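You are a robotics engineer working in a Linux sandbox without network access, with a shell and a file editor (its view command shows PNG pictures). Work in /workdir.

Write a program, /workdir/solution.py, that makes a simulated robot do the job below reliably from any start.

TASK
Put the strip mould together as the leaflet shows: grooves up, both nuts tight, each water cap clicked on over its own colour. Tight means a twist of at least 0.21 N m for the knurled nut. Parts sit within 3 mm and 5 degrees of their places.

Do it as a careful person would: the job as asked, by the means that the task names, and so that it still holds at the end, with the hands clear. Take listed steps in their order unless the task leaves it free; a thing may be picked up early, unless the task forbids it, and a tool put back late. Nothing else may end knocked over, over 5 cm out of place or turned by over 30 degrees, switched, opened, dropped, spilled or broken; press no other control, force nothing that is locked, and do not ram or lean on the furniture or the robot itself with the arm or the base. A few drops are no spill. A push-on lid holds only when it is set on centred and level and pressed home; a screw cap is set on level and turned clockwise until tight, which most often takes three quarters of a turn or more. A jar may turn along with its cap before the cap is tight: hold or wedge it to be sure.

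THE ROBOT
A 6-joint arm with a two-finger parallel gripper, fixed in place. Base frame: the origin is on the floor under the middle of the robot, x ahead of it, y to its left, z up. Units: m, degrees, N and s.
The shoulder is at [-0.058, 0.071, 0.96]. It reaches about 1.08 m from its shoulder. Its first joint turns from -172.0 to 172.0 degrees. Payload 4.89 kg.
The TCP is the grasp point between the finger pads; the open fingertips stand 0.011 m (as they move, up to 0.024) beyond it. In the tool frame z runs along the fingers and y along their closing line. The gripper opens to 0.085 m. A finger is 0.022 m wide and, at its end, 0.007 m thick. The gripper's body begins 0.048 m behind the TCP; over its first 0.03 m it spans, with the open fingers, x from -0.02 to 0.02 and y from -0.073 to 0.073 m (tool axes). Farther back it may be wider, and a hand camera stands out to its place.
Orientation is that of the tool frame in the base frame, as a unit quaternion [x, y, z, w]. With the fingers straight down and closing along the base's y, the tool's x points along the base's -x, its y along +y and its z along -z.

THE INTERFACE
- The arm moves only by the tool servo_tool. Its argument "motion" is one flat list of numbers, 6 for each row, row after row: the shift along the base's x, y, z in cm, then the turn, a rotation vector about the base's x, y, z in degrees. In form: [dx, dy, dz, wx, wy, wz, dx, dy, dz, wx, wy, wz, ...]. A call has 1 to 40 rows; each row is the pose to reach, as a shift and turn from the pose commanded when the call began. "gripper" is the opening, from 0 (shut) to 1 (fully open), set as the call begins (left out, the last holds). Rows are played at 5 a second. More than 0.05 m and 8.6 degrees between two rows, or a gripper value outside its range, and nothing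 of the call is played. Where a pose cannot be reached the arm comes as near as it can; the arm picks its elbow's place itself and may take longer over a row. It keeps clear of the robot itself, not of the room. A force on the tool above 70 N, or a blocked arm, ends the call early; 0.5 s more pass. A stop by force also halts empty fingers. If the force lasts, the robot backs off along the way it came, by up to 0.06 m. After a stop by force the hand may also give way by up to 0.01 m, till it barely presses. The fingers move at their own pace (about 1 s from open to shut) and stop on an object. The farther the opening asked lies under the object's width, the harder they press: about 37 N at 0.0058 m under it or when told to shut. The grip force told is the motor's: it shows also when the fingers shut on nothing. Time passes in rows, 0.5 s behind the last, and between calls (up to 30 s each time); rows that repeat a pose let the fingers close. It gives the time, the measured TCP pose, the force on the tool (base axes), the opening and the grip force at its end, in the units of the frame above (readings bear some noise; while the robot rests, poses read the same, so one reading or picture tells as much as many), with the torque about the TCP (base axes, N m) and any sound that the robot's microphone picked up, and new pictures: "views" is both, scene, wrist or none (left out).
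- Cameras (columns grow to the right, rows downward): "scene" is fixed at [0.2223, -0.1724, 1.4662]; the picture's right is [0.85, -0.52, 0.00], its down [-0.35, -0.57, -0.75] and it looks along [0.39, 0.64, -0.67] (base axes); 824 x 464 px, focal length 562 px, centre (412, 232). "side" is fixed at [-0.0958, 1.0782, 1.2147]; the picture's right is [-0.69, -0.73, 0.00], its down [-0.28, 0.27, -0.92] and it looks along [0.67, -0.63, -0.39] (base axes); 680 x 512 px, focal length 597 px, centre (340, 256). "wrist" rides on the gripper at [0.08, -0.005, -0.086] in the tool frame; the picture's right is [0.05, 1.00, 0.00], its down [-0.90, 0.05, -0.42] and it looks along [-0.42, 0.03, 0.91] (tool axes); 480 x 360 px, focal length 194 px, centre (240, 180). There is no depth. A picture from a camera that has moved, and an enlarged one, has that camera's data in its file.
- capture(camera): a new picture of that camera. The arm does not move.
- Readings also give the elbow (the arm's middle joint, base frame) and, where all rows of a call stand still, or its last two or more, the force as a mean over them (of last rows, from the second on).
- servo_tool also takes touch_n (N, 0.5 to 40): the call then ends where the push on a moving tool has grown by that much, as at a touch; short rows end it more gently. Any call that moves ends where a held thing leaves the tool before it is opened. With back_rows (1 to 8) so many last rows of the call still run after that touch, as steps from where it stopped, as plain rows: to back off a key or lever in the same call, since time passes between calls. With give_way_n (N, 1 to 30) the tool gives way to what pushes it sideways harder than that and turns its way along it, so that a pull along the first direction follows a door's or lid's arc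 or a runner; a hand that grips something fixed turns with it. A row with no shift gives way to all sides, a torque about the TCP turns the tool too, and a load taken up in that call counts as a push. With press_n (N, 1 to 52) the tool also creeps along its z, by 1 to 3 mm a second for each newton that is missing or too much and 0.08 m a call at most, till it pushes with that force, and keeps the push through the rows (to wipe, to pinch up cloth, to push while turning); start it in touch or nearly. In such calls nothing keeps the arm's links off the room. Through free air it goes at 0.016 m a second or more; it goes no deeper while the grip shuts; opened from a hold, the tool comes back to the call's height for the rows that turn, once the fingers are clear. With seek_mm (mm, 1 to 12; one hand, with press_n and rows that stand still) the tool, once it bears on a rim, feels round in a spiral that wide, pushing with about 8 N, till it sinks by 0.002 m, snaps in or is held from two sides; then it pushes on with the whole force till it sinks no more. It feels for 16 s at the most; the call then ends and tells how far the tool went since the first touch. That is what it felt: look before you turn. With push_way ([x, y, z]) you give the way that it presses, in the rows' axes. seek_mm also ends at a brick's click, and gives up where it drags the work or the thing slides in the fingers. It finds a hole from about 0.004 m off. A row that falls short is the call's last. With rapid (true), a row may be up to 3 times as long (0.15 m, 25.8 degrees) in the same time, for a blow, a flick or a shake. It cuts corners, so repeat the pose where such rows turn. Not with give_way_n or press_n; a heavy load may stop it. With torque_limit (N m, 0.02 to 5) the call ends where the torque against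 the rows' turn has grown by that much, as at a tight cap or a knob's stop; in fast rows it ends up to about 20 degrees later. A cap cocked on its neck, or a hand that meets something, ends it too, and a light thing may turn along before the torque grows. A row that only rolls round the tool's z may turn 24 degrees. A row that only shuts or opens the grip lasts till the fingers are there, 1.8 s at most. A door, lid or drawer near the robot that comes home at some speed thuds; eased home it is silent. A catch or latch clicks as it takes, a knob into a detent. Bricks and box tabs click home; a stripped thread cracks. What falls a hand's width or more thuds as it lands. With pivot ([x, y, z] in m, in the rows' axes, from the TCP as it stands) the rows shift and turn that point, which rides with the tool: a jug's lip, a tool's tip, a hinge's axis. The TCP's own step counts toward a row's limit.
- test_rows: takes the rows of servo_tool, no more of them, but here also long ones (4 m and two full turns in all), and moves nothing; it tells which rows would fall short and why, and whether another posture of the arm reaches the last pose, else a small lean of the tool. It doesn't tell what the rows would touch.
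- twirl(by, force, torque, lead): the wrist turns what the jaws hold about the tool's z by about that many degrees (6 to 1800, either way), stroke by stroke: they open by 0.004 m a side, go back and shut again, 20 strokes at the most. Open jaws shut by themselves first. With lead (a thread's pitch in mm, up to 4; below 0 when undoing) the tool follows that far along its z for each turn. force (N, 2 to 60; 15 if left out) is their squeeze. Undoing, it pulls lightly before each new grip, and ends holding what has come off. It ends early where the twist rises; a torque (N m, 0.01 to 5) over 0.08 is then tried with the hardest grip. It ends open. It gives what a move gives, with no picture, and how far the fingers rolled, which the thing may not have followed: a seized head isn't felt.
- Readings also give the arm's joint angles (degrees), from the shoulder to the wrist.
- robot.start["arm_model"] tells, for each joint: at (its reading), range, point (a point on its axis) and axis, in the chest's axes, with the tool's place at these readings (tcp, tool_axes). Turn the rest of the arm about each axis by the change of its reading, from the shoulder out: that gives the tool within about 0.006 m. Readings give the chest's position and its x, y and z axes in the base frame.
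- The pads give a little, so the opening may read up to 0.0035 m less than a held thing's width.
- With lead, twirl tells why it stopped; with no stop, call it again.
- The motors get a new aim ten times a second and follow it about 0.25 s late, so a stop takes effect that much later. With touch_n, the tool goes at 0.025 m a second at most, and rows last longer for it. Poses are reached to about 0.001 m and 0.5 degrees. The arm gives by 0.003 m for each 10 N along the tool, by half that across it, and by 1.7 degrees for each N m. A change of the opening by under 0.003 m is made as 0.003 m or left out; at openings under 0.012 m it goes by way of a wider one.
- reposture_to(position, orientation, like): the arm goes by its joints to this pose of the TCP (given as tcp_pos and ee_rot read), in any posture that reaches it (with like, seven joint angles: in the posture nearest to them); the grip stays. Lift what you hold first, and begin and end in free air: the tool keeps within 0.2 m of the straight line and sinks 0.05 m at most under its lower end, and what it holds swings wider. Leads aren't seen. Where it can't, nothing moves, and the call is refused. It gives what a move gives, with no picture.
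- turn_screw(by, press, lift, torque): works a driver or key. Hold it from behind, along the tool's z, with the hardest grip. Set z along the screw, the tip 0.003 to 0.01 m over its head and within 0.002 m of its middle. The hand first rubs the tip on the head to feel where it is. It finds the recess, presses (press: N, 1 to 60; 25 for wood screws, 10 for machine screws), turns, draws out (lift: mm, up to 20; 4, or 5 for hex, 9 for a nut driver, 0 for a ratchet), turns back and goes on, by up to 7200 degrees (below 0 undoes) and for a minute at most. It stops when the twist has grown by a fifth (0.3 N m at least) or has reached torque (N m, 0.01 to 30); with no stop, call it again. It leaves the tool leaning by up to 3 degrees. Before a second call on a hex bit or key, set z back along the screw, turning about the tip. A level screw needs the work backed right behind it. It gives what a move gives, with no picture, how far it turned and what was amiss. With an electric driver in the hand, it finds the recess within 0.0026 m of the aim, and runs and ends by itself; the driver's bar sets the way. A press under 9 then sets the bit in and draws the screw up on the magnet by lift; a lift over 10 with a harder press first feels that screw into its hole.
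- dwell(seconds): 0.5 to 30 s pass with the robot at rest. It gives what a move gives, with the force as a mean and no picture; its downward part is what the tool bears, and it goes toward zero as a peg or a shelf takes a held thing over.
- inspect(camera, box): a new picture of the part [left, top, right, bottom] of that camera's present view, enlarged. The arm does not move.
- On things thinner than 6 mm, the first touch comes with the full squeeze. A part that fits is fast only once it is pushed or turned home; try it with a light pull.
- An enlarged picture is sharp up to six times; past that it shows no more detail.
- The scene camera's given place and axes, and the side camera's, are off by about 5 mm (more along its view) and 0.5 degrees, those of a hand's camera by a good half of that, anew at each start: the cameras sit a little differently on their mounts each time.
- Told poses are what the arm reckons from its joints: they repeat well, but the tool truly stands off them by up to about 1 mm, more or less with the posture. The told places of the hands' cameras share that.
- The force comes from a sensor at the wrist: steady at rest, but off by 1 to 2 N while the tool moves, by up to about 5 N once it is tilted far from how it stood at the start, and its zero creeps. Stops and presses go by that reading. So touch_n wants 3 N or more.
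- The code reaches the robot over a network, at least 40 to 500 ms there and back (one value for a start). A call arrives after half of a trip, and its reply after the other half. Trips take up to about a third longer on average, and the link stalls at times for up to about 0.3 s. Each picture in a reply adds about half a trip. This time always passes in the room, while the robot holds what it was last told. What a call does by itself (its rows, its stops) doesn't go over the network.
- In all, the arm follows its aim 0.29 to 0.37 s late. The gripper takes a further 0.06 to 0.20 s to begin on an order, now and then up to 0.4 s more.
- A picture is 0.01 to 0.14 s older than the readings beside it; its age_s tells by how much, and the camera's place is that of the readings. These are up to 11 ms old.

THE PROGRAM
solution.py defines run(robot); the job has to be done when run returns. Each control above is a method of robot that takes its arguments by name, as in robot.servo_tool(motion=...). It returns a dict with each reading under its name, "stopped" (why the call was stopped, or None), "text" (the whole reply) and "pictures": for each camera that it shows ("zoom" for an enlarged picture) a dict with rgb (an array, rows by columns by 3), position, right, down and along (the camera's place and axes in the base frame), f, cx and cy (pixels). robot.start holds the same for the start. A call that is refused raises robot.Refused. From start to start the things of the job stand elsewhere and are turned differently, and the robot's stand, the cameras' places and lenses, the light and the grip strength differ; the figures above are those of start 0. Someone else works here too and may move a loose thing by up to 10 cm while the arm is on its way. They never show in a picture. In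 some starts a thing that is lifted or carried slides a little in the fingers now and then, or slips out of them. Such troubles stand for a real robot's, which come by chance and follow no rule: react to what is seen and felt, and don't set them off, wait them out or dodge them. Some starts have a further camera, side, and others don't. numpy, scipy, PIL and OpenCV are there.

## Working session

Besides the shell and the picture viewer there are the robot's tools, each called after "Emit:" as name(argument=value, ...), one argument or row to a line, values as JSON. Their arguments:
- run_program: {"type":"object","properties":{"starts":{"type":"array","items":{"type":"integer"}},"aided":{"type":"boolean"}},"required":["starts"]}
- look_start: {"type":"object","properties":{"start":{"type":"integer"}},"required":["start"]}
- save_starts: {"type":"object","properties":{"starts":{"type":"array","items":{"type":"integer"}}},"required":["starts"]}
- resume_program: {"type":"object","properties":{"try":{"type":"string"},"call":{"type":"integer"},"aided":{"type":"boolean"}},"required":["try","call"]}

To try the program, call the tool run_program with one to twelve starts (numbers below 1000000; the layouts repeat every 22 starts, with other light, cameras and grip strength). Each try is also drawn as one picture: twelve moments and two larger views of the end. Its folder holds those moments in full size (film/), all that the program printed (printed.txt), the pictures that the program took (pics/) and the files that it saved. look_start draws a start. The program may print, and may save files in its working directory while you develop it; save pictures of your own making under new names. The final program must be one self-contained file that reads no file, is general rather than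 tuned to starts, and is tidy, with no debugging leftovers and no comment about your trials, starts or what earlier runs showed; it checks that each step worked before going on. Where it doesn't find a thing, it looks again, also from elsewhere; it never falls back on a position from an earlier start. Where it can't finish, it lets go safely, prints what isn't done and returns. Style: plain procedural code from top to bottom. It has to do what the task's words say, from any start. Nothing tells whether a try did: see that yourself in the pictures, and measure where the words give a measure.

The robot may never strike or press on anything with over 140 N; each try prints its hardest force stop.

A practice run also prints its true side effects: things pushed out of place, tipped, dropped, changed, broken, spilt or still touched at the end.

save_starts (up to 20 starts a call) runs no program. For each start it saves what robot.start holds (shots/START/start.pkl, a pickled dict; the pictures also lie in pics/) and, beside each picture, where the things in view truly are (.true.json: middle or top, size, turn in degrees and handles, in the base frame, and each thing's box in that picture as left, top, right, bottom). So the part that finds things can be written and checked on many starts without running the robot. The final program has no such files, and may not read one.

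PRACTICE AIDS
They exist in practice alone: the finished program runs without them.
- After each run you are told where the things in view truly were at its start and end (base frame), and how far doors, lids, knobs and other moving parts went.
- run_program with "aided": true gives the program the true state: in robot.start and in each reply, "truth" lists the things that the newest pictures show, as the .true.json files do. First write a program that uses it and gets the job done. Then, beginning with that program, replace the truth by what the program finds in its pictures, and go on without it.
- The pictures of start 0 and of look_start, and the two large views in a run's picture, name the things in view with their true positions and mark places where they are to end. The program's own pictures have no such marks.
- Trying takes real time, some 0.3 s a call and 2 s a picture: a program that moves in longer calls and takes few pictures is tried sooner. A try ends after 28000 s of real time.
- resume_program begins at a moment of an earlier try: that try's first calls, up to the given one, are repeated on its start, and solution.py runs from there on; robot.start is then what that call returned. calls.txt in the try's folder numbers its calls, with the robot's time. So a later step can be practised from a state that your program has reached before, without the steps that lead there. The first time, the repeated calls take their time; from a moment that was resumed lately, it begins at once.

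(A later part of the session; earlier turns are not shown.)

```bash
cd /workdir && cat src/70_ways.py src/80_grip.py
```

```text
# ---------------------------------------------------------------- keeping clear

def surface(kind):
    """Points all over a thing's skin, in its own frame."""
    if kind not in S.skins:
        box, step = corners(kind), 8 if kind == "leaflet" else 2.5
        axes = [np.linspace(a, b, int((b - a) / step) + 2) for a, b in zip(box[0], box[-1])]
        grid = np.stack(np.meshgrid(*axes), -1).reshape(-1, 3)
        gap = outside(kind, grid)
        S.skins[kind] = np.vstack([grid[(gap < 0.01) & (gap > -step)], edges(kind, step)[0]])
    return S.skins[kind]


def obstacles(without=None):
    return cKDTree(np.vstack([S.clutter] + [apply(T, surface(kind)) for kind, T in scenery(without)]))


def clearance(poses, width, tree, load=()):
    """The least gap between the robot, with the points of its load, and all else."""
    balls = [robot_balls(T, width) for T in poses]
    balls += [np.c_[apply(T, load), np.zeros(len(load))] for T in poses if len(load)]
    balls = np.vstack(balls)
    nearest = tree.query(balls[:, :3], distance_upper_bound=70)[0]
    return (np.minimum(nearest, balls[:, 2] - S.table + 6) - balls[:, 3]).min()


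def before_leaflet(T):
    """The pose, drawn forward to where the hand turns clear of the leaflet."""
    card = things("leaflet")[0].pose
    back = np.cross([0, 0, 1], card[:3, 0])
    return pose(*-back * max(0, (T[:3, 3] - card[:3, 3]) @ back + 150)) @ T


def ways_out(T, height):
    """Ways from T into free air: straight up, also forward, or round the leaflet's end as well."""
    card = things("leaflet")[0].pose
    up = within_reach(raised(T, height - T[2, 3]), 0)
    aside = within_reach(pose(*card[:3, 0] * 70 * np.sign(apply(inv(card), T[:3, 3])[0])) @ up, 0)
    return [up], [up, before_leaflet(up)], [up, aside, before_leaflet(aside)]


def travel(goal, width=None):
    """Go to goal by the lowest way on which the robot and its load keep clear."""
    tree = obstacles(S.held)
    load = apply(S.grip, edges(S.held.kind, 6)[0]) if S.held else ()
    widest = max(S.width, width or 0)
    ends = [(T, min(6, clearance([T], widest, tree, load)) - 2) for T in (S.aim, goal)]

    def is_clear(T, caution):  # it may be as tight as at the way's ends only close to them
        gap = min(10, *(gap + norm(change(end, T) * [1, 1, 0, 3, 3, 3]) / 8 for end, gap in ends))
        return slack(T) > -1 and clearance([T], widest, tree, load) > min(gap, caution * gap)

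    lowest = S.table + 110
    if S.held:
        lowest = S.table + 27 + max(T[2, 3] - apply(T, load)[:, 2].min() for T in (S.aim, goal))
    lowest = max(lowest, *(min(T[2, 3], S.table + 150) for T in (S.aim, goal)))
    for caution, height in product((1, 0.3), lowest + np.array([0, 10, 20, 30, 45, 60, 80, 120])):
        for out, back in sorted(product(ways_out(S.aim, height), ways_out(goal, height)),
                                key=lambda pair: len(pair[0] + pair[1])):
            stops = out + back[::-1]
            rows = line(S.aim, stops[0], 20)
            rows += [T for A, B in zip(stops, stops[1:]) for T in [A] + swing(A, B)]
            rows += [stops[-1]] + line(stops[-1], goal, 20) + [goal]
            if all(is_clear(T, caution) for A, B in zip([S.aim] + rows, rows) for T in line(A, B, 14)):
                dev('travel height', height - S.table, 'stops', len(out), len(back))  #dev
                if not play(rows, width):
                    raise Trouble("the arm was stopped on its way")
                return
    raise Trouble("there is no clear way")


# ---------------------------------------------------------------- gripping

# Height of the fingertips over a part's foot when it is held for putting in.
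GRIP_HEIGHT = {"runner block": 13.5, "cavity insert": 15, "end stop": 13.5, "guide pillar": 35,
               "top plate": 1.5, "guide bush": 12.5, "sprue bush": 12.5, "locating ring": 1.5,
               "knurled nut": 4, "red cap": 4, "blue cap": 4}


def grips(kind, T, lean=0.0, height=None, shift=0.0):
    """Hand poses, each with the width it shuts on, that take the thing lying at T."""
    centre, skin = apply(T, middle(kind)), apply(T, edges(kind, 2)[0])
    height = GRIP_HEIGHT[kind] * S.scale if height is None else height
    height += T[2, 3] - resting(kind, T)[2, 3] + 11 * abs(np.sin(np.radians(lean)))
    level_axis = T[:3, 0 if abs(T[2, 2]) > 0.99 or not is_round(kind) and abs(T[2, 0]) < 0.9 else 2]
    found = []
    for yaw in heading(level_axis) + np.arange(0, 360, 15 if is_round(kind, T) else 90):
        H = hand_down(apply(pose(*centre[:2], height, yaw), [shift, 0, 0]), yaw, lean)
        width = np.ptp(skin @ H[:3, 1])
        if width < 70:
            found.append((H @ pose(z=-tip_length(width)), width))
    return found


def bite(kind, grip, width):
    """How far the pads reach over the thing when it sits so in the hand."""
    pad = np.array(list(product(range(-11, 12), [width / 2 - 0.15], tip_length(width) - np.arange(30))))
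    touched = pad[outside(kind, apply(inv(grip), pad)) < 0]
    return norm(np.ptp(touched, axis=0)) if len(touched) else 0.0


def room_for(H, width, tree):
    """How freely the hand, so far open, comes to H and leaves it; below zero if it cannot."""
    way = [H, H @ pose(z=-15), H @ pose(z=-50), raised(H, 20), raised(H, 42)]
    if any(slack(T) < 1 for T in way) or any(norm(change(H, failed)) < 5 for failed in S.failed):
        return -100.0
    return clearance(way + [raised(H, 90)], width, tree)


def ease(H, width, tree):
    """A mark for a hand pose: room counts most, then an unwound wrist."""
    room = room_for(H, width, tree)
    return min(room, 8) - abs(roll_of(H)) / 100 if room > 0.5 else -np.inf


def picture_of(kind, T, margin):
    box = corners(kind)
    return look(apply(T, box + np.sign(box - middle(kind)) * margin), 4 if is_long(kind) else 1)


def is_there(thing, reach):
    """Look at a thing where it is thought to be; if it is there, take over its exact pose."""
    kind, T, others = thing.kind, thing.pose, scenery(thing)
    views = [picture_of(kind, T, reach)]
    T = search(kind, turned(kind, T, reach / 2, 7), views, reach, 0.75, others)[0]
    T, score = fit(kind, T, views, [3, 3, 0, 0, 0, 0 if is_round(kind, T) else 5], others, 1)
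    dev('there', kind, score, change(inv(S.base) @ thing.pose, inv(S.base) @ T).round(2))  #dev
    if score > 0.31:
        thing.pose = T
    return score > 0.31


def sight_load():
    """See how the part sits in the fingers."""
    kind, axes, others = S.held.kind, S.hand[:3, :3], scenery(S.held)
    T, long = S.hand @ S.grip, is_long(kind)
    views = [picture_of(kind, T, 5)]
    kept, kept_score = fit(kind, T, views, [0.5, 0.5, 0.02, 0.5 * long, 0.05, long], others, 0.5, axes)
    pads = S.hand @ pose(z=tip_length(S.width) - 5)
    guesses = [pads @ pose(pitch=tilt) @ inv(pads) @ T for tilt in np.linspace(-1, 1, 13) * (9 if long else 24)]
    T = search(kind, guesses, views, 9, 0.75, others, axes.T[[0, 2]])[0]
    T, score = fit(kind, T, views, [2, 1, 3, long, 4, long], others, 1, axes)
    dev('load', kind, kept_score, change(S.grip, inv(S.hand) @ kept).round(2), score, change(S.grip, inv(S.hand) @ T).round(2))  #dev
    if max(score, kept_score) < 0.28:
        raise Trouble(f"the {kind} is not seen in the fingers")
    S.grip = inv(S.hand) @ (T if score > kept_score + (0.05 if long else 0.12) else kept)


def opening(kind, grip, width):
    """How far the fingers open to pass down either side of the thing."""
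    skin = apply(grip, surface(kind))
    between = (abs(skin[:, 0]) < 14) & (skin[:, 2] < tip_length(width) + 3)
    return max(width + 10, 2 * abs(skin[between, 1]).max(initial=0) + 6)


def underside(H, width):
    """The height of the hand's lowest point."""
    balls = hand_balls(width)
    return (apply(H, balls[:, :3])[:, 2] - balls[:, 3]).min()


def pick(thing, H, width, askew=None):
    """Take the thing with the hand at H; set askew from there, the fingers turn it as they shut."""
    kind, wanted = thing.kind, inv(H) @ thing.pose
    offset = np.eye(4) if askew is None else askew
    S.failed.append(H @ offset)  # until it has worked
    travel(H @ offset @ pose(z=-50), opening(kind, inv(offset) @ wanted, width))
    if not is_there(thing, 8):
        raise Trouble(f"the {kind} is not where it was")
    H = thing.pose @ inv(wanted) @ offset
    if not slide(H, step=5, touch_n=6):
        raise Trouble("the fingers met something")
    play([H], width=0)
    if not -4 < S.width - width < (2.5 if askew is None else 8):
        let_go(12)
        raise Trouble(f"the fingers did not shut on the {kind}")
    grip = inv(S.hand @ inv(offset)) @ thing.pose
    grip[1, 3] -= apply(grip, middle(kind))[1]
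    thing.pose = S.hand @ grip
    if askew is None and is_there(thing, 2):
        grip = inv(S.hand) @ thing.pose
    if not is_long(kind):  # the pads square it up
        grip[:3, :3] = wanted[:3, :3]
    S.held, S.grip, S.taken = thing, grip, (S.hand @ grip, grip)
    dev('grip', S.width - width, change(wanted, S.grip).round(2))  #dev
    if not slide(raised(S.aim, 18 if kind == "guide pillar" else 8), step=4):
        raise Trouble(f"the {kind} did not come along")


def let_go(by=8):
    play([S.aim], width=S.width + by)
    if S.held:
        S.held.pose = S.hand @ S.grip
    S.held = None


def back_off(by=45):
    slide(within_reach(S.aim @ pose(z=-by), 0), step=12, rest=1)


def free_spot(thing, rest, grip, width):
    """The nearest pose on the bench where the held thing can be left, and gripped again with ease."""
    kind, tree = thing.kind, obstacles(thing)
    card = cKDTree(apply(things("leaflet")[0].pose, surface("leaflet"))[:, :2])
    spots = apply(raised(S.bench, -7), cells()[::8, ::8].reshape(-1, 3))
    spots = spots[is_on_bench(spots, 1) & (tree.query(spots + [0, 0, 7])[0] > 32) & (card.query(spots[:, :2])[0] > 80)]
    skin = edges(kind, 6)[0]
    for spot in sorted(spots, key=lambda spot: norm(spot - thing.pose[:3, 3])):
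        if slack(tool_pose(spot + [0, 0, 100], np.array([0, 0, -1]), 0)) < 12:
            continue
        rated = []
        for yaw in range(0, 360, 20):
            T = pose(*spot, yaw) @ rest
            points = apply(T, skin)
            if (tree.query(points)[0].min() > 10 and is_on_bench((points + spot) / 2, 1).all()
                    and room_for(T @ inv(grip), width + 10, tree) > 5):
                rated.append((abs(roll_of(T @ inv(grip)) - roll_of(thing.pose @ inv(grip))), T))
        for _, T in sorted(rated, key=lambda entry: entry[0]):
            if any((room_for(H, w + 12, tree) > 6 for H, w in grips(kind, T)) if T[2, 2] > 0.99
                   else regrips(kind, T, tree, 3)):
                return T


def set_down(T):
    """Stand the held part at T."""
    thing = S.held
    travel(raised(T, 27) @ inv(S.grip))
    if extent(thing.kind).max() > 50:
        sight_load()
        slide(raised(T, 24) @ inv(S.grip))
    slide(raised(T, -1.5) @ inv(S.grip), step=3, touch_n=5)
    if (S.hand @ S.grip)[2, 3] > T[2, 3] + 9:
        raise Trouble(f"the {thing.kind} met something")
    let_go(10)
    thing.pose = T
    back_off()


def awkward_grips(kind, T):
    """Leaning, shifted and askew grips on the thing lying at T, the plainest first."""
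    long, upright = is_long(kind), T[2, 2] > 0.99
    shifts = (0, -15, -30) if extent(kind).max() > 50 else (0, 4, 8, -4)
    skews = (0, 8, -8, 16, -16, 24, -24) if long else range(-45, 46, 15)
    if is_round(kind) or not upright:
        skews = (0,)
    halfway = apply(resting(kind, T), middle(kind))[2]
    heights = (1.5,) if upright or halfway < 15 else (halfway - 13, halfway + 1)
    for lean, skew, shift, height in sorted(product(range(-48, 49, 8), skews, shifts, heights), key=lambda way:
                                            (way[0] / 30) ** 2 + abs(way[1]) / 8 + abs(way[2]) / 20):
        for H, width in grips(kind, T, lean, height + 0.3 * abs(skew) * long, shift * np.sign(lean)):
            if long:
                about = pose(z=apply(inv(H) @ T, middle(kind))[2], pitch=90)
            else:
                about = inv(H) @ pose(*apply(T, middle(kind)))
            if skew == 0:
                yield H, width, None
            elif width < 20:
                yield H, width, about @ pose(yaw=skew) @ inv(about)


def canted_grips(kind, T):
    """Grips on the very edge of a narrow, upright part, the hand canted sideways to pass an obstacle."""
    length, width, _ = extent(kind)
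    if T[2, 2] < 0.99 or width > 35:
        return
    skews, yaws = ((0,), range(0, 360, 5)) if is_round(kind) else ((0, 8, -8, 16, -16), (0, 180))
    ways = product(skews, (-32, -28, -24, -16, -8, 8, 16, 24, 28, 32), range(0, 49, 8), (7, 2), yaws)
    for skew, cant, lean, inward, yaw in sorted(ways, key=lambda way: norm(way[:2])):
        edge = T @ pose(yaw=yaw) @ pose(inward - length / 2, 0, 10)
        hand = hand_down([0, 0, 0], 0, lean) @ pose(z=-tip_length(width))
        start = edge @ pose(yaw=skew, roll=cant) @ hand
        if slack(start) < 0:
            continue
        lift = S.table + 2 - underside(start, opening(kind, inv(start) @ T, width))
        if min(bite(kind, pose(yaw=side) @ inv(raised(start, lift)) @ T, width) for side in (0, 180)) > 6:
            H = edge @ pose(roll=0.4 * cant) @ hand  # the part tilts only some of the way with the pads
            yield raised(H, lift), width, inv(H) @ start


def righted(kind, T, H):
    """The part, held at H, tipped with the hand toward upright; None if this grip gains nothing.

    A long part on its side has to go by way of its end.
    """
    def uprightness(U):
        return U[2, 2] - 0.6 * abs(U[2, 1]) * is_long(kind)

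    tilt = angle_between(T[:3, 2], [0, 0, 1])
    for turn in (tilt, -tilt, 90, -90):
        tipped = H @ pose(pitch=turn)
        U = tipped @ inv(H) @ T
        rests = abs(U[2, :3]).max() > 0.999 or is_round(kind) and abs(U[2, 2]) < 0.03
        if tipped[2, 2] < -0.6 and rests and (U[2, 2] > 0.99 or uprightness(U) > uprightness(T) + 0.5):
            return resting(kind, U)


def regrips(kind, T, tree, room, source=awkward_grips, as_it_lies=False):
    """The grips with so much room by which the part at T can be set down anew, and how it rests then."""
    for H, width, askew in source(kind, T):
        grip, start = inv(H) @ T, H if askew is None else H @ askew
        if slack(start) < 0 or abs(roll_of(start)) > 165 or bite(kind, grip, width) < 4 + room:
            continue
        rest = resting(kind, T) if as_it_lies else righted(kind, T, H)
        if (rest is not None and underside(rest @ inv(grip), width) > 1
                and room_for(start, opening(kind, inv(start) @ T, width), tree) > room):
            yield H, width, askew, rest


def bring_round(loose):
    """Set one of the parts, which lie too far out, hemmed in or on the wrong face, down anew."""
    means = (awkward_grips, False), (canted_grips, False), (awkward_grips, True)
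    loose = sorted(loose, key=lambda thing: norm(thing.pose[:3, 3] - S.shoulder))
    for (source, as_it_lies), room, thing in product(means, (4, 2, 0.5), loose):
        kind, T = thing.kind, thing.pose
        for H, width, askew, rest in islice(regrips(kind, T, obstacles(thing), room, source, as_it_lies), 3):
            spot = free_spot(thing, rest, inv(H) @ T, width)
            if spot is not None:
                dev('bring', kind, source.__name__, as_it_lies, angle_between(H[:3, 2], [0, 0, -1]), None if askew is None else change(np.eye(4), askew).round(), room, roll_of(H), (inv(S.base) @ T)[:2, 3].round(), (inv(S.base) @ spot)[:2, 3].round(), T[2, :3].round(1), spot[2, :3].round(1))  #dev
                pick(thing, H, width, askew)
                return set_down(spot)
    S.failed = []
    raise Trouble(f"the {loose[0].kind} cannot be gripped")
```

```bash
cd /workdir && cat src/80_strays.py src/90_job.py
```

```text
# ---------------------------------------------------------------- parts that have gone astray

VOXEL = 3.0
EITHER_WAY_UP = ("end stop", "guide pillar", "locating ring", "top plate")


def silhouette(view, kind, T, margin):
    mask = np.zeros(view.rgb.shape[:2], np.uint8)
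    outline = cv2.convexHull(project(view, apply(T, edges(kind, 3)[0])).clip(-9999, 9999).astype(np.int32))
    cv2.fillConvexPoly(mask, outline, 1)
    cv2.polylines(mask, [outline], True, 1, 1 + int(2 * margin * pixels_per_mm(view, T[:3, 3])))
    return mask > 0


def differing(these, those):
    """The entries of one scenery that the other does not have."""
    return [(kind, T) for kind, T in these if not any(
        kind == other and abs(apply(T, corners(kind)) - apply(U, corners(kind))).max() < 1.5 for other, U in those)]


def novelty(view, first):
    """For each pixel, how unlike the first look at the bench it is, the known changes aside."""
    now, then = (np.log(cv2.GaussianBlur(v.rgb.astype(np.float32), (0, 0), 1.2) + 20) for v in (view, first))
    marks = apply(pose(*view.hand[:2, 3], S.table + 10), list(product((-80, 80), (-80, 80), (0,))))
    warp = cv2.getPerspectiveTransform(*np.float32([project(first, marks), project(view, marks)]))
    then = cv2.warpPerspective(then, warp, now.shape[1::-1], borderMode=cv2.BORDER_REPLICATE)
    then += np.median((now - then)[::8, ::8], axis=(0, 1))
    near = np.ones((5, 5))
    unlike = norm(now - np.clip(now, cv2.erode(then, near), cv2.dilate(then, near)), axis=2)
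    bench = cv2.resize(cv2.medianBlur(view.rgb[::8, ::8].copy(), 35), now.shape[1::-1])
    for come in differing(scenery(), S.first_scenery):
        mask = silhouette(view, *come, 1)
        if mask.any():
            unlike[mask] = np.minimum(unlike[mask], norm(now[mask] - np.median(now[mask], axis=0), axis=1))
    for gone in differing(S.first_scenery, scenery()):
        mask = silhouette(view, *gone, 15)
        unlike[mask] = np.minimum(unlike[mask], norm(now[mask] - np.log(bench[mask] + 20.0), axis=1) - 0.05)
    return np.clip((unlike - 0.1) / 0.3, 0, 1)


def voxels_of(grid):
    return np.moveaxis(np.indices(grid.shape[:3]), 0, -1)


def occupancy(kind, views):
    """A grid over the bench: in what share of the views each voxel looks new, and the grid's frame."""
    frame = S.bench @ pose(*cells()[0, 0, :2], -2 * VOXEL) @ np.diag([VOXEL] * 3 + [1])
    shape = (np.r_[2 * cells()[-1, -1, :2], extent(kind).max() + 60] / VOXEL).astype(int)
    sums = np.zeros((*shape, 2), np.float32)
    layer = apply(frame, voxels_of(sums[:, :, :1])[:, :, 0])
    for view, first in zip(views, S.first_views):
        eye = camera_of(view)[:3, 3]
        sight = rays(view, np.dstack(np.indices(view.rgb.shape[:2])[::-1, 4::8, 4::8]))
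        ground = eye + sight * (S.table - eye[2]) / np.minimum(sight[..., 2:], -0.1)
        seen = ~hidden(view, ground.reshape(-1, 3)).reshape(ground.shape[:2]) / norm(ground - eye, axis=2) ** 2
        seen = cv2.resize(np.pad(seen[1:-1, 1:-1], 1).astype(np.float32) * 1e5, view.rgb.shape[1::-1])
        coloured = colour_masks(cv2.GaussianBlur(view.rgb, (0, 0), 0.8), tint(view)).get(COLOUR[kind], 1)
        image = np.dstack([seen * novelty(view, first) * (0.5 + 0.5 * coloured), seen]).astype(np.float32)
        for k in range(shape[2]):
            sums[:, :, k] += sample(image, project(view, layer + [0, 0, k * VOXEL]))
    return sums[..., 0] / np.maximum(sums[..., 1], 1), frame


def taken_up(shape, frame, placed, margin):
    """Which voxels lie within that margin of the placed things."""
    taken = np.zeros(shape, np.float32)
    for kind, T in placed:
        box = apply(inv(frame) @ T, corners(kind))
        low, high = np.clip([box.min(0) - 5, box.max(0) + 6], 0, shape).astype(int)
        for k in range(low[2], high[2]):
            part = taken[low[0]:high[0], low[1]:high[1], k:k + 1]
            part[outside(kind, apply(inv(T) @ frame, voxels_of(part) + [*low[:2], k])) < margin] = 1
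    return taken


def lumps(kind, views):
    """The places where something new has the part's bulk: for each a mark and the poses that fill it best."""
    filled, frame = occupancy(kind, views)
    taken, size, dice = taken_up(filled.shape, frame, scenery(), -0.5), extent(kind), np.random.default_rng(0)
    taken[:, :, 1] = 1
    taken = np.maximum.accumulate(taken[:, :, ::-1], axis=2)[:, :, ::-1]  # and all that lies under it
    filled = filled ** 2 * (1 - taken)
    probes = dice.uniform(-1, 1, (4000, 3)) * (size / 2 + 7)
    gap = outside(kind, probes + middle(kind))
    inner, outer = probes[gap < -1][:100], probes[(gap > 3) & (gap < 7)][:100]

    def mean_of(grid, points, places, turns):
        voxels = apply(inv(frame), places[:, None] + points @ turns.inv().as_matrix())
        return ndimage.map_coordinates(grid, voxels.T, order=1, mode="nearest").mean(0)

    def marks_of(*poses):
        return mean_of(filled, inner, *poses) - 0.5 * mean_of(filled, outer, *poses) - 2 * mean_of(taken, inner, *poses)

    low = filled[:, :, :int(80 / VOXEL)]
    density = ndimage.uniform_filter(low, 3) - 0.7 * ndimage.uniform_filter(low, 25)
    density *= is_on_bench(apply(frame, voxels_of(low[:, :, :1])), 120)
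    found = []
    for _ in range(8):
        seed = apply(frame, np.unravel_index(density.argmax(), density.shape))
        places, turns = np.tile(seed, (300, 1)), Rotation.from_quat(dice.normal(size=(300, 4)))
        marks = marks_of(places, turns)
        for stride in np.geomspace(0.3, 0.02, 40 + int(size.max() / 2)):  # every pose climbs by itself
            shifts, spins = dice.normal(0, stride, (2, 300, 3)) * (dice.random((2, 300, 3)) < 0.5)
            tried = places + turns.apply(shifts * size), turns * Rotation.from_rotvec(spins * size.max() / 200)
            new = marks_of(*tried) - (abs(tried[1].inv().apply(seed - tried[0])) > size / 2 + 6).any(1)
            better = np.flatnonzero(new - marks >= min(0, (new - marks).max()))
            places[better], turns[better], marks[better] = tried[0][better], tried[1][better], new[better]
        poses = [twist(np.r_[places[i], turns[i].as_rotvec(degrees=True)]) @ pose(*-middle(kind))
                 for i in np.argsort(-marks)[:40 if is_long(kind) else 200]]
        if all(norm(places[marks.argmax()] - apply(others[0], middle(kind))) > 15 for _, others in found):
            found.append((marks.max(), poses))
        density *= 1 - taken_up(low.shape, frame, [(kind, poses[0]), (kind, pose(*seed - middle(kind)))], 12)
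    return sorted(found, key=lambda lump: -lump[0])


def flips(kind, T):
    """The poses in which the part has much the same outline as in T, as far as they are to be told apart."""
    rolls = range(0, 360, 90 if kind == "cavity insert" else 180)
    poses = [T @ pose(*middle(kind), roll=roll) @ pose(*-middle(kind)) for roll in rolls]
    return [max(poses, key=lambda U: U[2, 2])] if kind in EITHER_WAY_UP else poses


def best_fit(kind, guesses, views):
    """Of the guesses, fitted freely or flat on the bench, the pose that the most edges bear out, and its score."""
    def rated(T, score):  # a part neither floats nor sinks into anything
        skin = apply(T, surface(kind))
        gap = min([skin[:, 2].min() - S.table] + [outside(other, apply(inv(U), skin)).min() for other, U in others])
        count = sum(len(visible_edges(kind, T, view, others)[0]) for view in views)
        score -= np.clip(abs(gap) - 1.5, 0, 5) * 0.04
        return (score - 0.2 + 0.04 * is_flat(kind, T)) * count, T, score

    def fits(guess):
        T, score = fit(kind, guess, views, [3, 3, 3, 10, 10, 0 if is_round(kind) else 10], others, 2, guess[:3, :3])
        yield rated(T, score)
        flat = pose(*apply(T, middle(kind))[:2], S.table) @ resting(kind, settled(kind, T))
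        if abs(flat[2, 3] - T[2, 3]) < 8:
            yield rated(*fit(kind, flat, views, [3, 3, 0, 0, 0, 0 if is_round(kind, flat) else 10], others, 2))

    def best_of(poses):
        return max((entry for T in poses for entry in fits(T)), key=lambda entry: entry[0])[1:]

    centre = apply(guesses[0], middle(kind))
    others = [(other, U) for other, U in scenery()
              if outside(other, apply(inv(U), centre)) < 40 + extent(kind).max() / 2]
    rough = sorted(matches(kind, guesses, views, 6, 1.5, others, np.eye(3)), key=lambda match: -match[1])
    return best_of(flips(kind, best_of(T for T, _ in rough[:12])[0]))


def close_ups(thing):
    """Pictures of a thing from three sides."""
    centre, tree, places, views = apply(thing.pose, middle(thing.kind)), obstacles(), [], []
    for yaw, (back, height) in product(range(0, 360, 15), ((30, 100), (0, 130), (80, 130), (80, 200))):
        H = within_reach(hand_down(apply(pose(*centre, yaw), [-back, 0, height]), yaw))
        view = SimpleNamespace(**{**vars(S.lens), "told": H @ S.mount, "hand": H, "width": 85})
        if nearest_views([view], centre, 1) and room_for(H, 85, tree) > 20:
            places.append(H)
    for roll in (-105, 0, 105) if places else ():
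        H = min(places, key=lambda H: abs(roll_of(H) - roll) + norm(H[:3, 3] - centre) / 3)
        S.failed.append(H)  # until it has worked
        travel(H, 85)
        S.failed.pop()
        views.append(picture_of(thing.kind, thing.pose, 8))
    return views


def find_stray(kind, views):
    """Find a part that has been dropped, moved or left somewhere, however it lies."""
    places = lumps(kind, views)[:4]
    if S.handled and S.handled.kind == kind and not S.handled.fitted:
        places.append((0.1, [S.handled.pose]))
    rated = []
    for mark, guesses in places:
        near = nearest_views(views, apply(guesses[0], middle(kind)), 4)
        if len(near) >= 2:
            T, score = best_fit(kind, guesses, near)
            dev('lump', kind, mark, score, apply(inv(S.base) @ T, middle(kind)).round(1), T[2, :3].round(2))  #dev
            rated.append((score + mark / 2, mark, [T] + guesses, near))
    least = 0.45 if kind == open_steps()[0][0] else 0.65
    for rating, mark, guesses, near in sorted(rated, key=lambda entry: -entry[0])[:2]:
        if rating > least - 0.1:
            thing = add_thing(kind, guesses[0])
            pictures = close_ups(thing)
            S.things.pop()
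            T, score = best_fit(kind, guesses, pictures + near[:2])
            dev('STRAY', kind, mark, score, apply(inv(S.base) @ T, middle(kind)).round(1), T[2, :3].round(2), is_flat(kind, T))  #dev
            if score + mark / 2 > least:
                add_thing(kind, T).astray = True
                return


# ---------------------------------------------------------------- putting in

# How far a part goes down from where it first meets its guide, and how far short of its
# seat it may stop and yet be caught by the guide.
TRAVEL = {"runner block": (12, 7.5), "cavity insert": (12, 9.3), "end stop": (12, 7.5), "guide pillar": (12, 6),
          "top plate": (35, 12), "guide bush": (34, 7.5), "sprue bush": (11, 7.5), "locating ring": (11, 6.5),
          "knurled nut": (15, 12), "red cap": (12, 7), "blue cap": (12, 7)}


def direct_plan(kind, loose, seat):
    """The loose part and the grip with which it goes straight to its seat, if there is one."""
    for lean in (0,) if kind == "knurled nut" else (0, 6, -6, 12, -12):
        plans = []
        for thing in loose:
            if thing.pose[2, 2] < 0.99:
                continue
            tree = obstacles(thing)
            early = 9 if kind == "cavity insert" else 2
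            starts = [(ease(H, w + 12, tree), H, w) for H, w in grips(kind, thing.pose, lean)]
            ends = [(ease(raised(H, early), w + 8, tree), H, w) for H, w in grips(kind, seat, lean)]
            for (first, H, width), (second, goal, other_width) in product(starts, ends):
                if first + second > -np.inf and abs(width - other_width) < 2:
                    plans.append((first + second - width / 15, thing, H, width, goal @ inv(H) @ thing.pose))
        if plans:
            dev('plan', lean, max(plan[0] for plan in plans))  #dev
            return max(plans, key=lambda plan: plan[0])[1:]


def sight_base(point):
    """See exactly where the mould is, round a point of it."""
    view = look(point + np.array(list(product((-70, 70), (-70, 70), (0,)))), 4)
    S.held.pose = S.hand @ S.grip
    others = scenery(S.things[0])
    T = search("base", [S.base], [view], 3, 0.75, others)[0]
    T, score = fit("base", T, [view], [2, 2, 0.02, 0, 0, 0.3], others, 1)
    dev('base', score, change(np.eye(4), inv(S.base) @ T).round(2))  #dev
    if score < 0.28:
        raise Trouble("the mould is not where it was")
    move_base(raised(T, S.table - T[2, 3]))


def lower_in(place):
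    """Lower the held part into its place on the mould; returns how far short it stopped."""
    kind = S.held.kind
    depth, caught = np.array(TRAVEL[kind]) * S.scale
    for nudge in ((0, 0), (0, 0), (1.2, 0), (-1.2, 0), (0, 1.2), (0, -1.2), (2.4, 0), (-2.4, 0)):
        sight_load()
        sight_base((S.base @ place)[:3, 3])
        goal = S.base @ place @ inv(S.grip) @ pose(*nudge)
        slide(raised(goal, depth + 3))
        slide(raised(goal, -2), step=2, touch_n=10)
        if is_long(kind):  # an end that catches tilts it in the fingers
            sight_load()
        short = (apply(S.hand @ S.grip, corners(kind)) - apply(S.base @ place, corners(kind)))[:, 2].max()
        if not is_long(kind):
            short = S.hand[2, 3] - goal[2, 3]
        dev('LOWERED', kind, nudge, change(inv(S.base) @ goal, inv(S.base) @ S.hand).round(2), short)  #dev
        if short < caught:
            return short
        slide(raised(goal, depth + 5), step=6, rest=1)
    raise Trouble(f"the {kind} does not go in")


def press(thing, force):
    """Press a part with the fingertips till it snaps in or bears the force; returns its height over its seat."""
    width = {"guide bush": 16, "locating ring": 27}.get(thing.kind, 0) * S.scale
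    top = apply(thing.pose, [0, 0, corners(thing.kind)[:, 2].max()])
    tree = obstacles(thing)
    yaws = heading(thing.pose[:, 0]) + np.arange(0, 360, 15 if is_round(thing.kind) else 180)
    H = max((hand_down(top + [0, 0, 0.1 * abs(lean)], yaw, lean) @ pose(z=-tip_length(width))
             for yaw in yaws for lean in (0, 6, -6, 12, -12)),
            key=lambda H: ease(raised(H, 8), width, tree) - norm(change(S.aim, H)[3:]) / 100 - 50 * abs(H[2, 0]))
    back_off(35)
    play(swing(S.aim, raised(H, 22)) + [raised(H, 22)] * 3, width)
    slide(raised(H, -4), step=2, touch_n=10)
    for _ in range(11):
        if S.hand[2, 3] < H[2, 3] - 3:
            S.things, S.handled = [other for other in S.things if other is not thing], None
            raise Trouble(f"no {thing.kind} is felt in its place")
        if S.clicked or S.force[2] > force or not slide(raised(S.aim, -3.5), rest=2):
            break
    height = S.hand[2, 3] - H[2, 3]
    dev('PRESSED', thing.kind, S.force[2], height, S.clicked)  #dev
    slide(raised(H, 12), step=6)
    return height


def tighten(short):
    """Run the gripped nut, so far short of its seat, down its stud until it takes the twist."""
    torque = float(np.clip(0.0115 * S.reply["grip_force"], 0.26, 0.32))  # short of where the pads slip
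    goal, S.held = raised(S.hand, -short), None
    for _ in range(8):
        note(S.robot.twirl(by=1800, force=20, torque=torque, lead=float(np.clip(short / 2.5, 0.1, 1.5))))
        S.aim, S.steady = S.hand.copy(), 0
        dev_move([S.aim], {})  #dev
        short = max(0, short - 1.4 * S.reply["fingers rolled"] / 360)
        if S.reply["stopped"]:
            break
        slide(tool_pose(goal[:3, 3] + [0, 0, short], np.array([0, 0, -1]), roll_of(S.hand)), rest=1)
    return "torque asked for" in S.reply["text"] and short < 2


def is_seated(thing):
    """Whether the picture shows the part in its seat."""
    views = [picture_of(thing.kind, thing.pose, 6)]
    freedom = [0.5, 0.5, 0.1, 0, 0, 0 if is_round(thing.kind) else 1]
    T = search(thing.kind, [thing.pose], views, 1.5, 0.5, scenery(thing))[0]
    score = max(fit(thing.kind, guess, views, freedom, scenery(thing), 0.5)[1] for guess in (T, thing.pose))
    dev('seated', thing.kind, score, change(inv(S.base) @ thing.pose, inv(S.base) @ T).round(2))  #dev
    return score > 0.25


def fetch(kind, loose, place):
    """Take one of the loose parts over its place; returns the place, the way round that it goes in."""
    plan = direct_plan(kind, loose, S.base @ place)
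    for _ in range(4):
        if plan is None:
            bring_round(loose)
            plan = direct_plan(kind, loose, S.base @ place)
    if plan is None:
        raise Trouble(f"no grip takes the {kind} to its place")
    thing, H, width, seat = plan
    pick(thing, H, width)
    travel(raised(seat, TRAVEL[kind][0] * S.scale + 8) @ inv(S.grip))
    return inv(S.base) @ seat


def put_in(kind, place):
    """Fit a part of this kind in its place on the mould."""
    seat = S.base @ place
    loose = [thing for thing in things(kind) if not thing.fitted]
    loose = ([thing for thing in loose if norm(change(seat, thing.pose)[:2]) < 15]
             or [thing for thing in loose if thing.astray] or loose)
    if not loose:
        raise Trouble(f"no {kind} is found")
    thing = S.handled = loose[0]
    short, S.clicked = thing.pose[2, 3] - seat[2, 3], False
    caught = (norm(change(seat, thing.pose)[:2]) < 2.5 and short < TRAVEL[kind][1] * S.scale
              and thing.pose[2, 2] > 0.98)
    if not caught:
        place = fetch(kind, loose, place)
        thing, short = S.held, lower_in(place)
    elif kind == "knurled nut":
        H = min((H for H, _ in grips(kind, raised(seat, short))), key=lambda H: abs(roll_of(H)))
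        travel(raised(H, 30), 45)
        slide(H, step=5, touch_n=6)
        play([S.aim], width=0)
    if kind == "knurled nut":
        done = tighten(short)
    else:
        let_go()
        done = short < 1.5 and not caught
    thing.pose = S.base @ place
    if kind.endswith("cap"):
        done = press(thing, 52) < 0.2 or S.clicked
    elif not done and kind != "knurled nut":
        done = any(press(thing, force) < 2 for force in (12, 40))
    back_off()
    if not (is_seated(thing) and done):
        raise Trouble(f"the {kind} is not home")
    thing.fitted, S.failed = True, []


def look_over():
    """Make sure that the parts on top are still in their places."""
    travel(within_reach(S.base @ hand_down([0, -40, 150], 90)), 85)
    gone = [thing for thing in S.things if thing.fitted and thing.pose[2, 3] > S.table + 14
            and thing.kind != "top plate" and not is_seated(thing)]
    for thing in gone:
        thing.fitted = False
    if gone:
        raise Trouble(f"the {gone[0].kind} has left its place")


def read_steps(views):
    """The leaflet's steps: each part with its place on the mould."""
    places = [("runner block", 0, 0, 8), ("cavity insert", 0, 19, 8), ("cavity insert", 0, -19, 8),
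              ("end stop", -109, 0, 8), ("end stop", 109, 0, 8),
              ("guide pillar", -130, 0, 8), ("guide pillar", 130, 0, 8), ("top plate", 0, 0, 30),
              ("guide bush", -130, 0, 31), ("guide bush", 130, 0, 31), ("sprue bush", 0, 0, 31),
              ("locating ring", 0, 0, 42), ("knurled nut", -62, 0, 42), ("knurled nut", 62, 0, 42)]
    for x, y in NIPPLES:
        collar = apply(S.base, [apply(pose(x, y, 18, yaw), [7, 0, 0]) * S.scale for yaw in range(0, 360, 30)])
        red, _, blue = np.median([sample(view.rgb, project(view, collar))
                                  for view in nearest_views(views, collar[0], 3)], axis=(0, 1))
        places.append(("red cap" if red > blue else "blue cap", x, y, 18.5))
    return [(kind, pose(*np.array(at) * S.scale, yaw=90 * (kind == "end stop"))) for kind, *at in places]


def open_steps():
    return [(kind, place) for kind, place in S.steps if not any(
        thing.fitted and norm(change(S.base @ place, thing.pose)[:3]) < 5 for thing in things(kind))]


def get_clear():
    """After a mishap: put back what is still held, and lift the hand."""
    play([S.aim] * 5)
    if S.held and S.width > 5:
        slide(within_reach(raised(S.aim, 10), 0))
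        came_from, S.grip = S.taken
        return set_down(came_from)
    S.held = None
    back_off(30)


def assemble():
    """See how things stand, and do the steps that are still open."""
    if not S.things:
        find_base()
        calibrate()
    views = survey()
    take_stock(views)
    S.steps = S.steps or read_steps(views)
    dev_stocked()  #dev
    for kind, place in open_steps():
        devlog('=====', kind, place[:2, 3].round())  #dev
        put_in(kind, place)
        if kind == "knurled nut":  # its jolts can shake other parts out
            look_over()
    look_over()
    back_off(80)


def run(robot):
    begin(robot)
    setbacks = []  # how many steps were open at each mishap
    while len(setbacks) < 14 and setbacks.count(len(open_steps())) < 5:
        try:
            if setbacks:
                get_clear()
            assemble()
            print("The mould is put together.")
            return
        except (Trouble, robot.Refused) as trouble:
            devlog('TROUBLE', trouble)  #dev
            print("Setback:", trouble)
            setbacks.append(len(open_steps()))
    print("Not done:", ", ".join(kind for kind, _ in open_steps()) if S.steps else "all steps")
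    try:
        get_clear()
    except (Trouble, robot.Refused):  # leave the part on whatever is under it
        slide(raised(S.aim, -150), step=4, touch_n=5)
        let_go()
        back_off()
```

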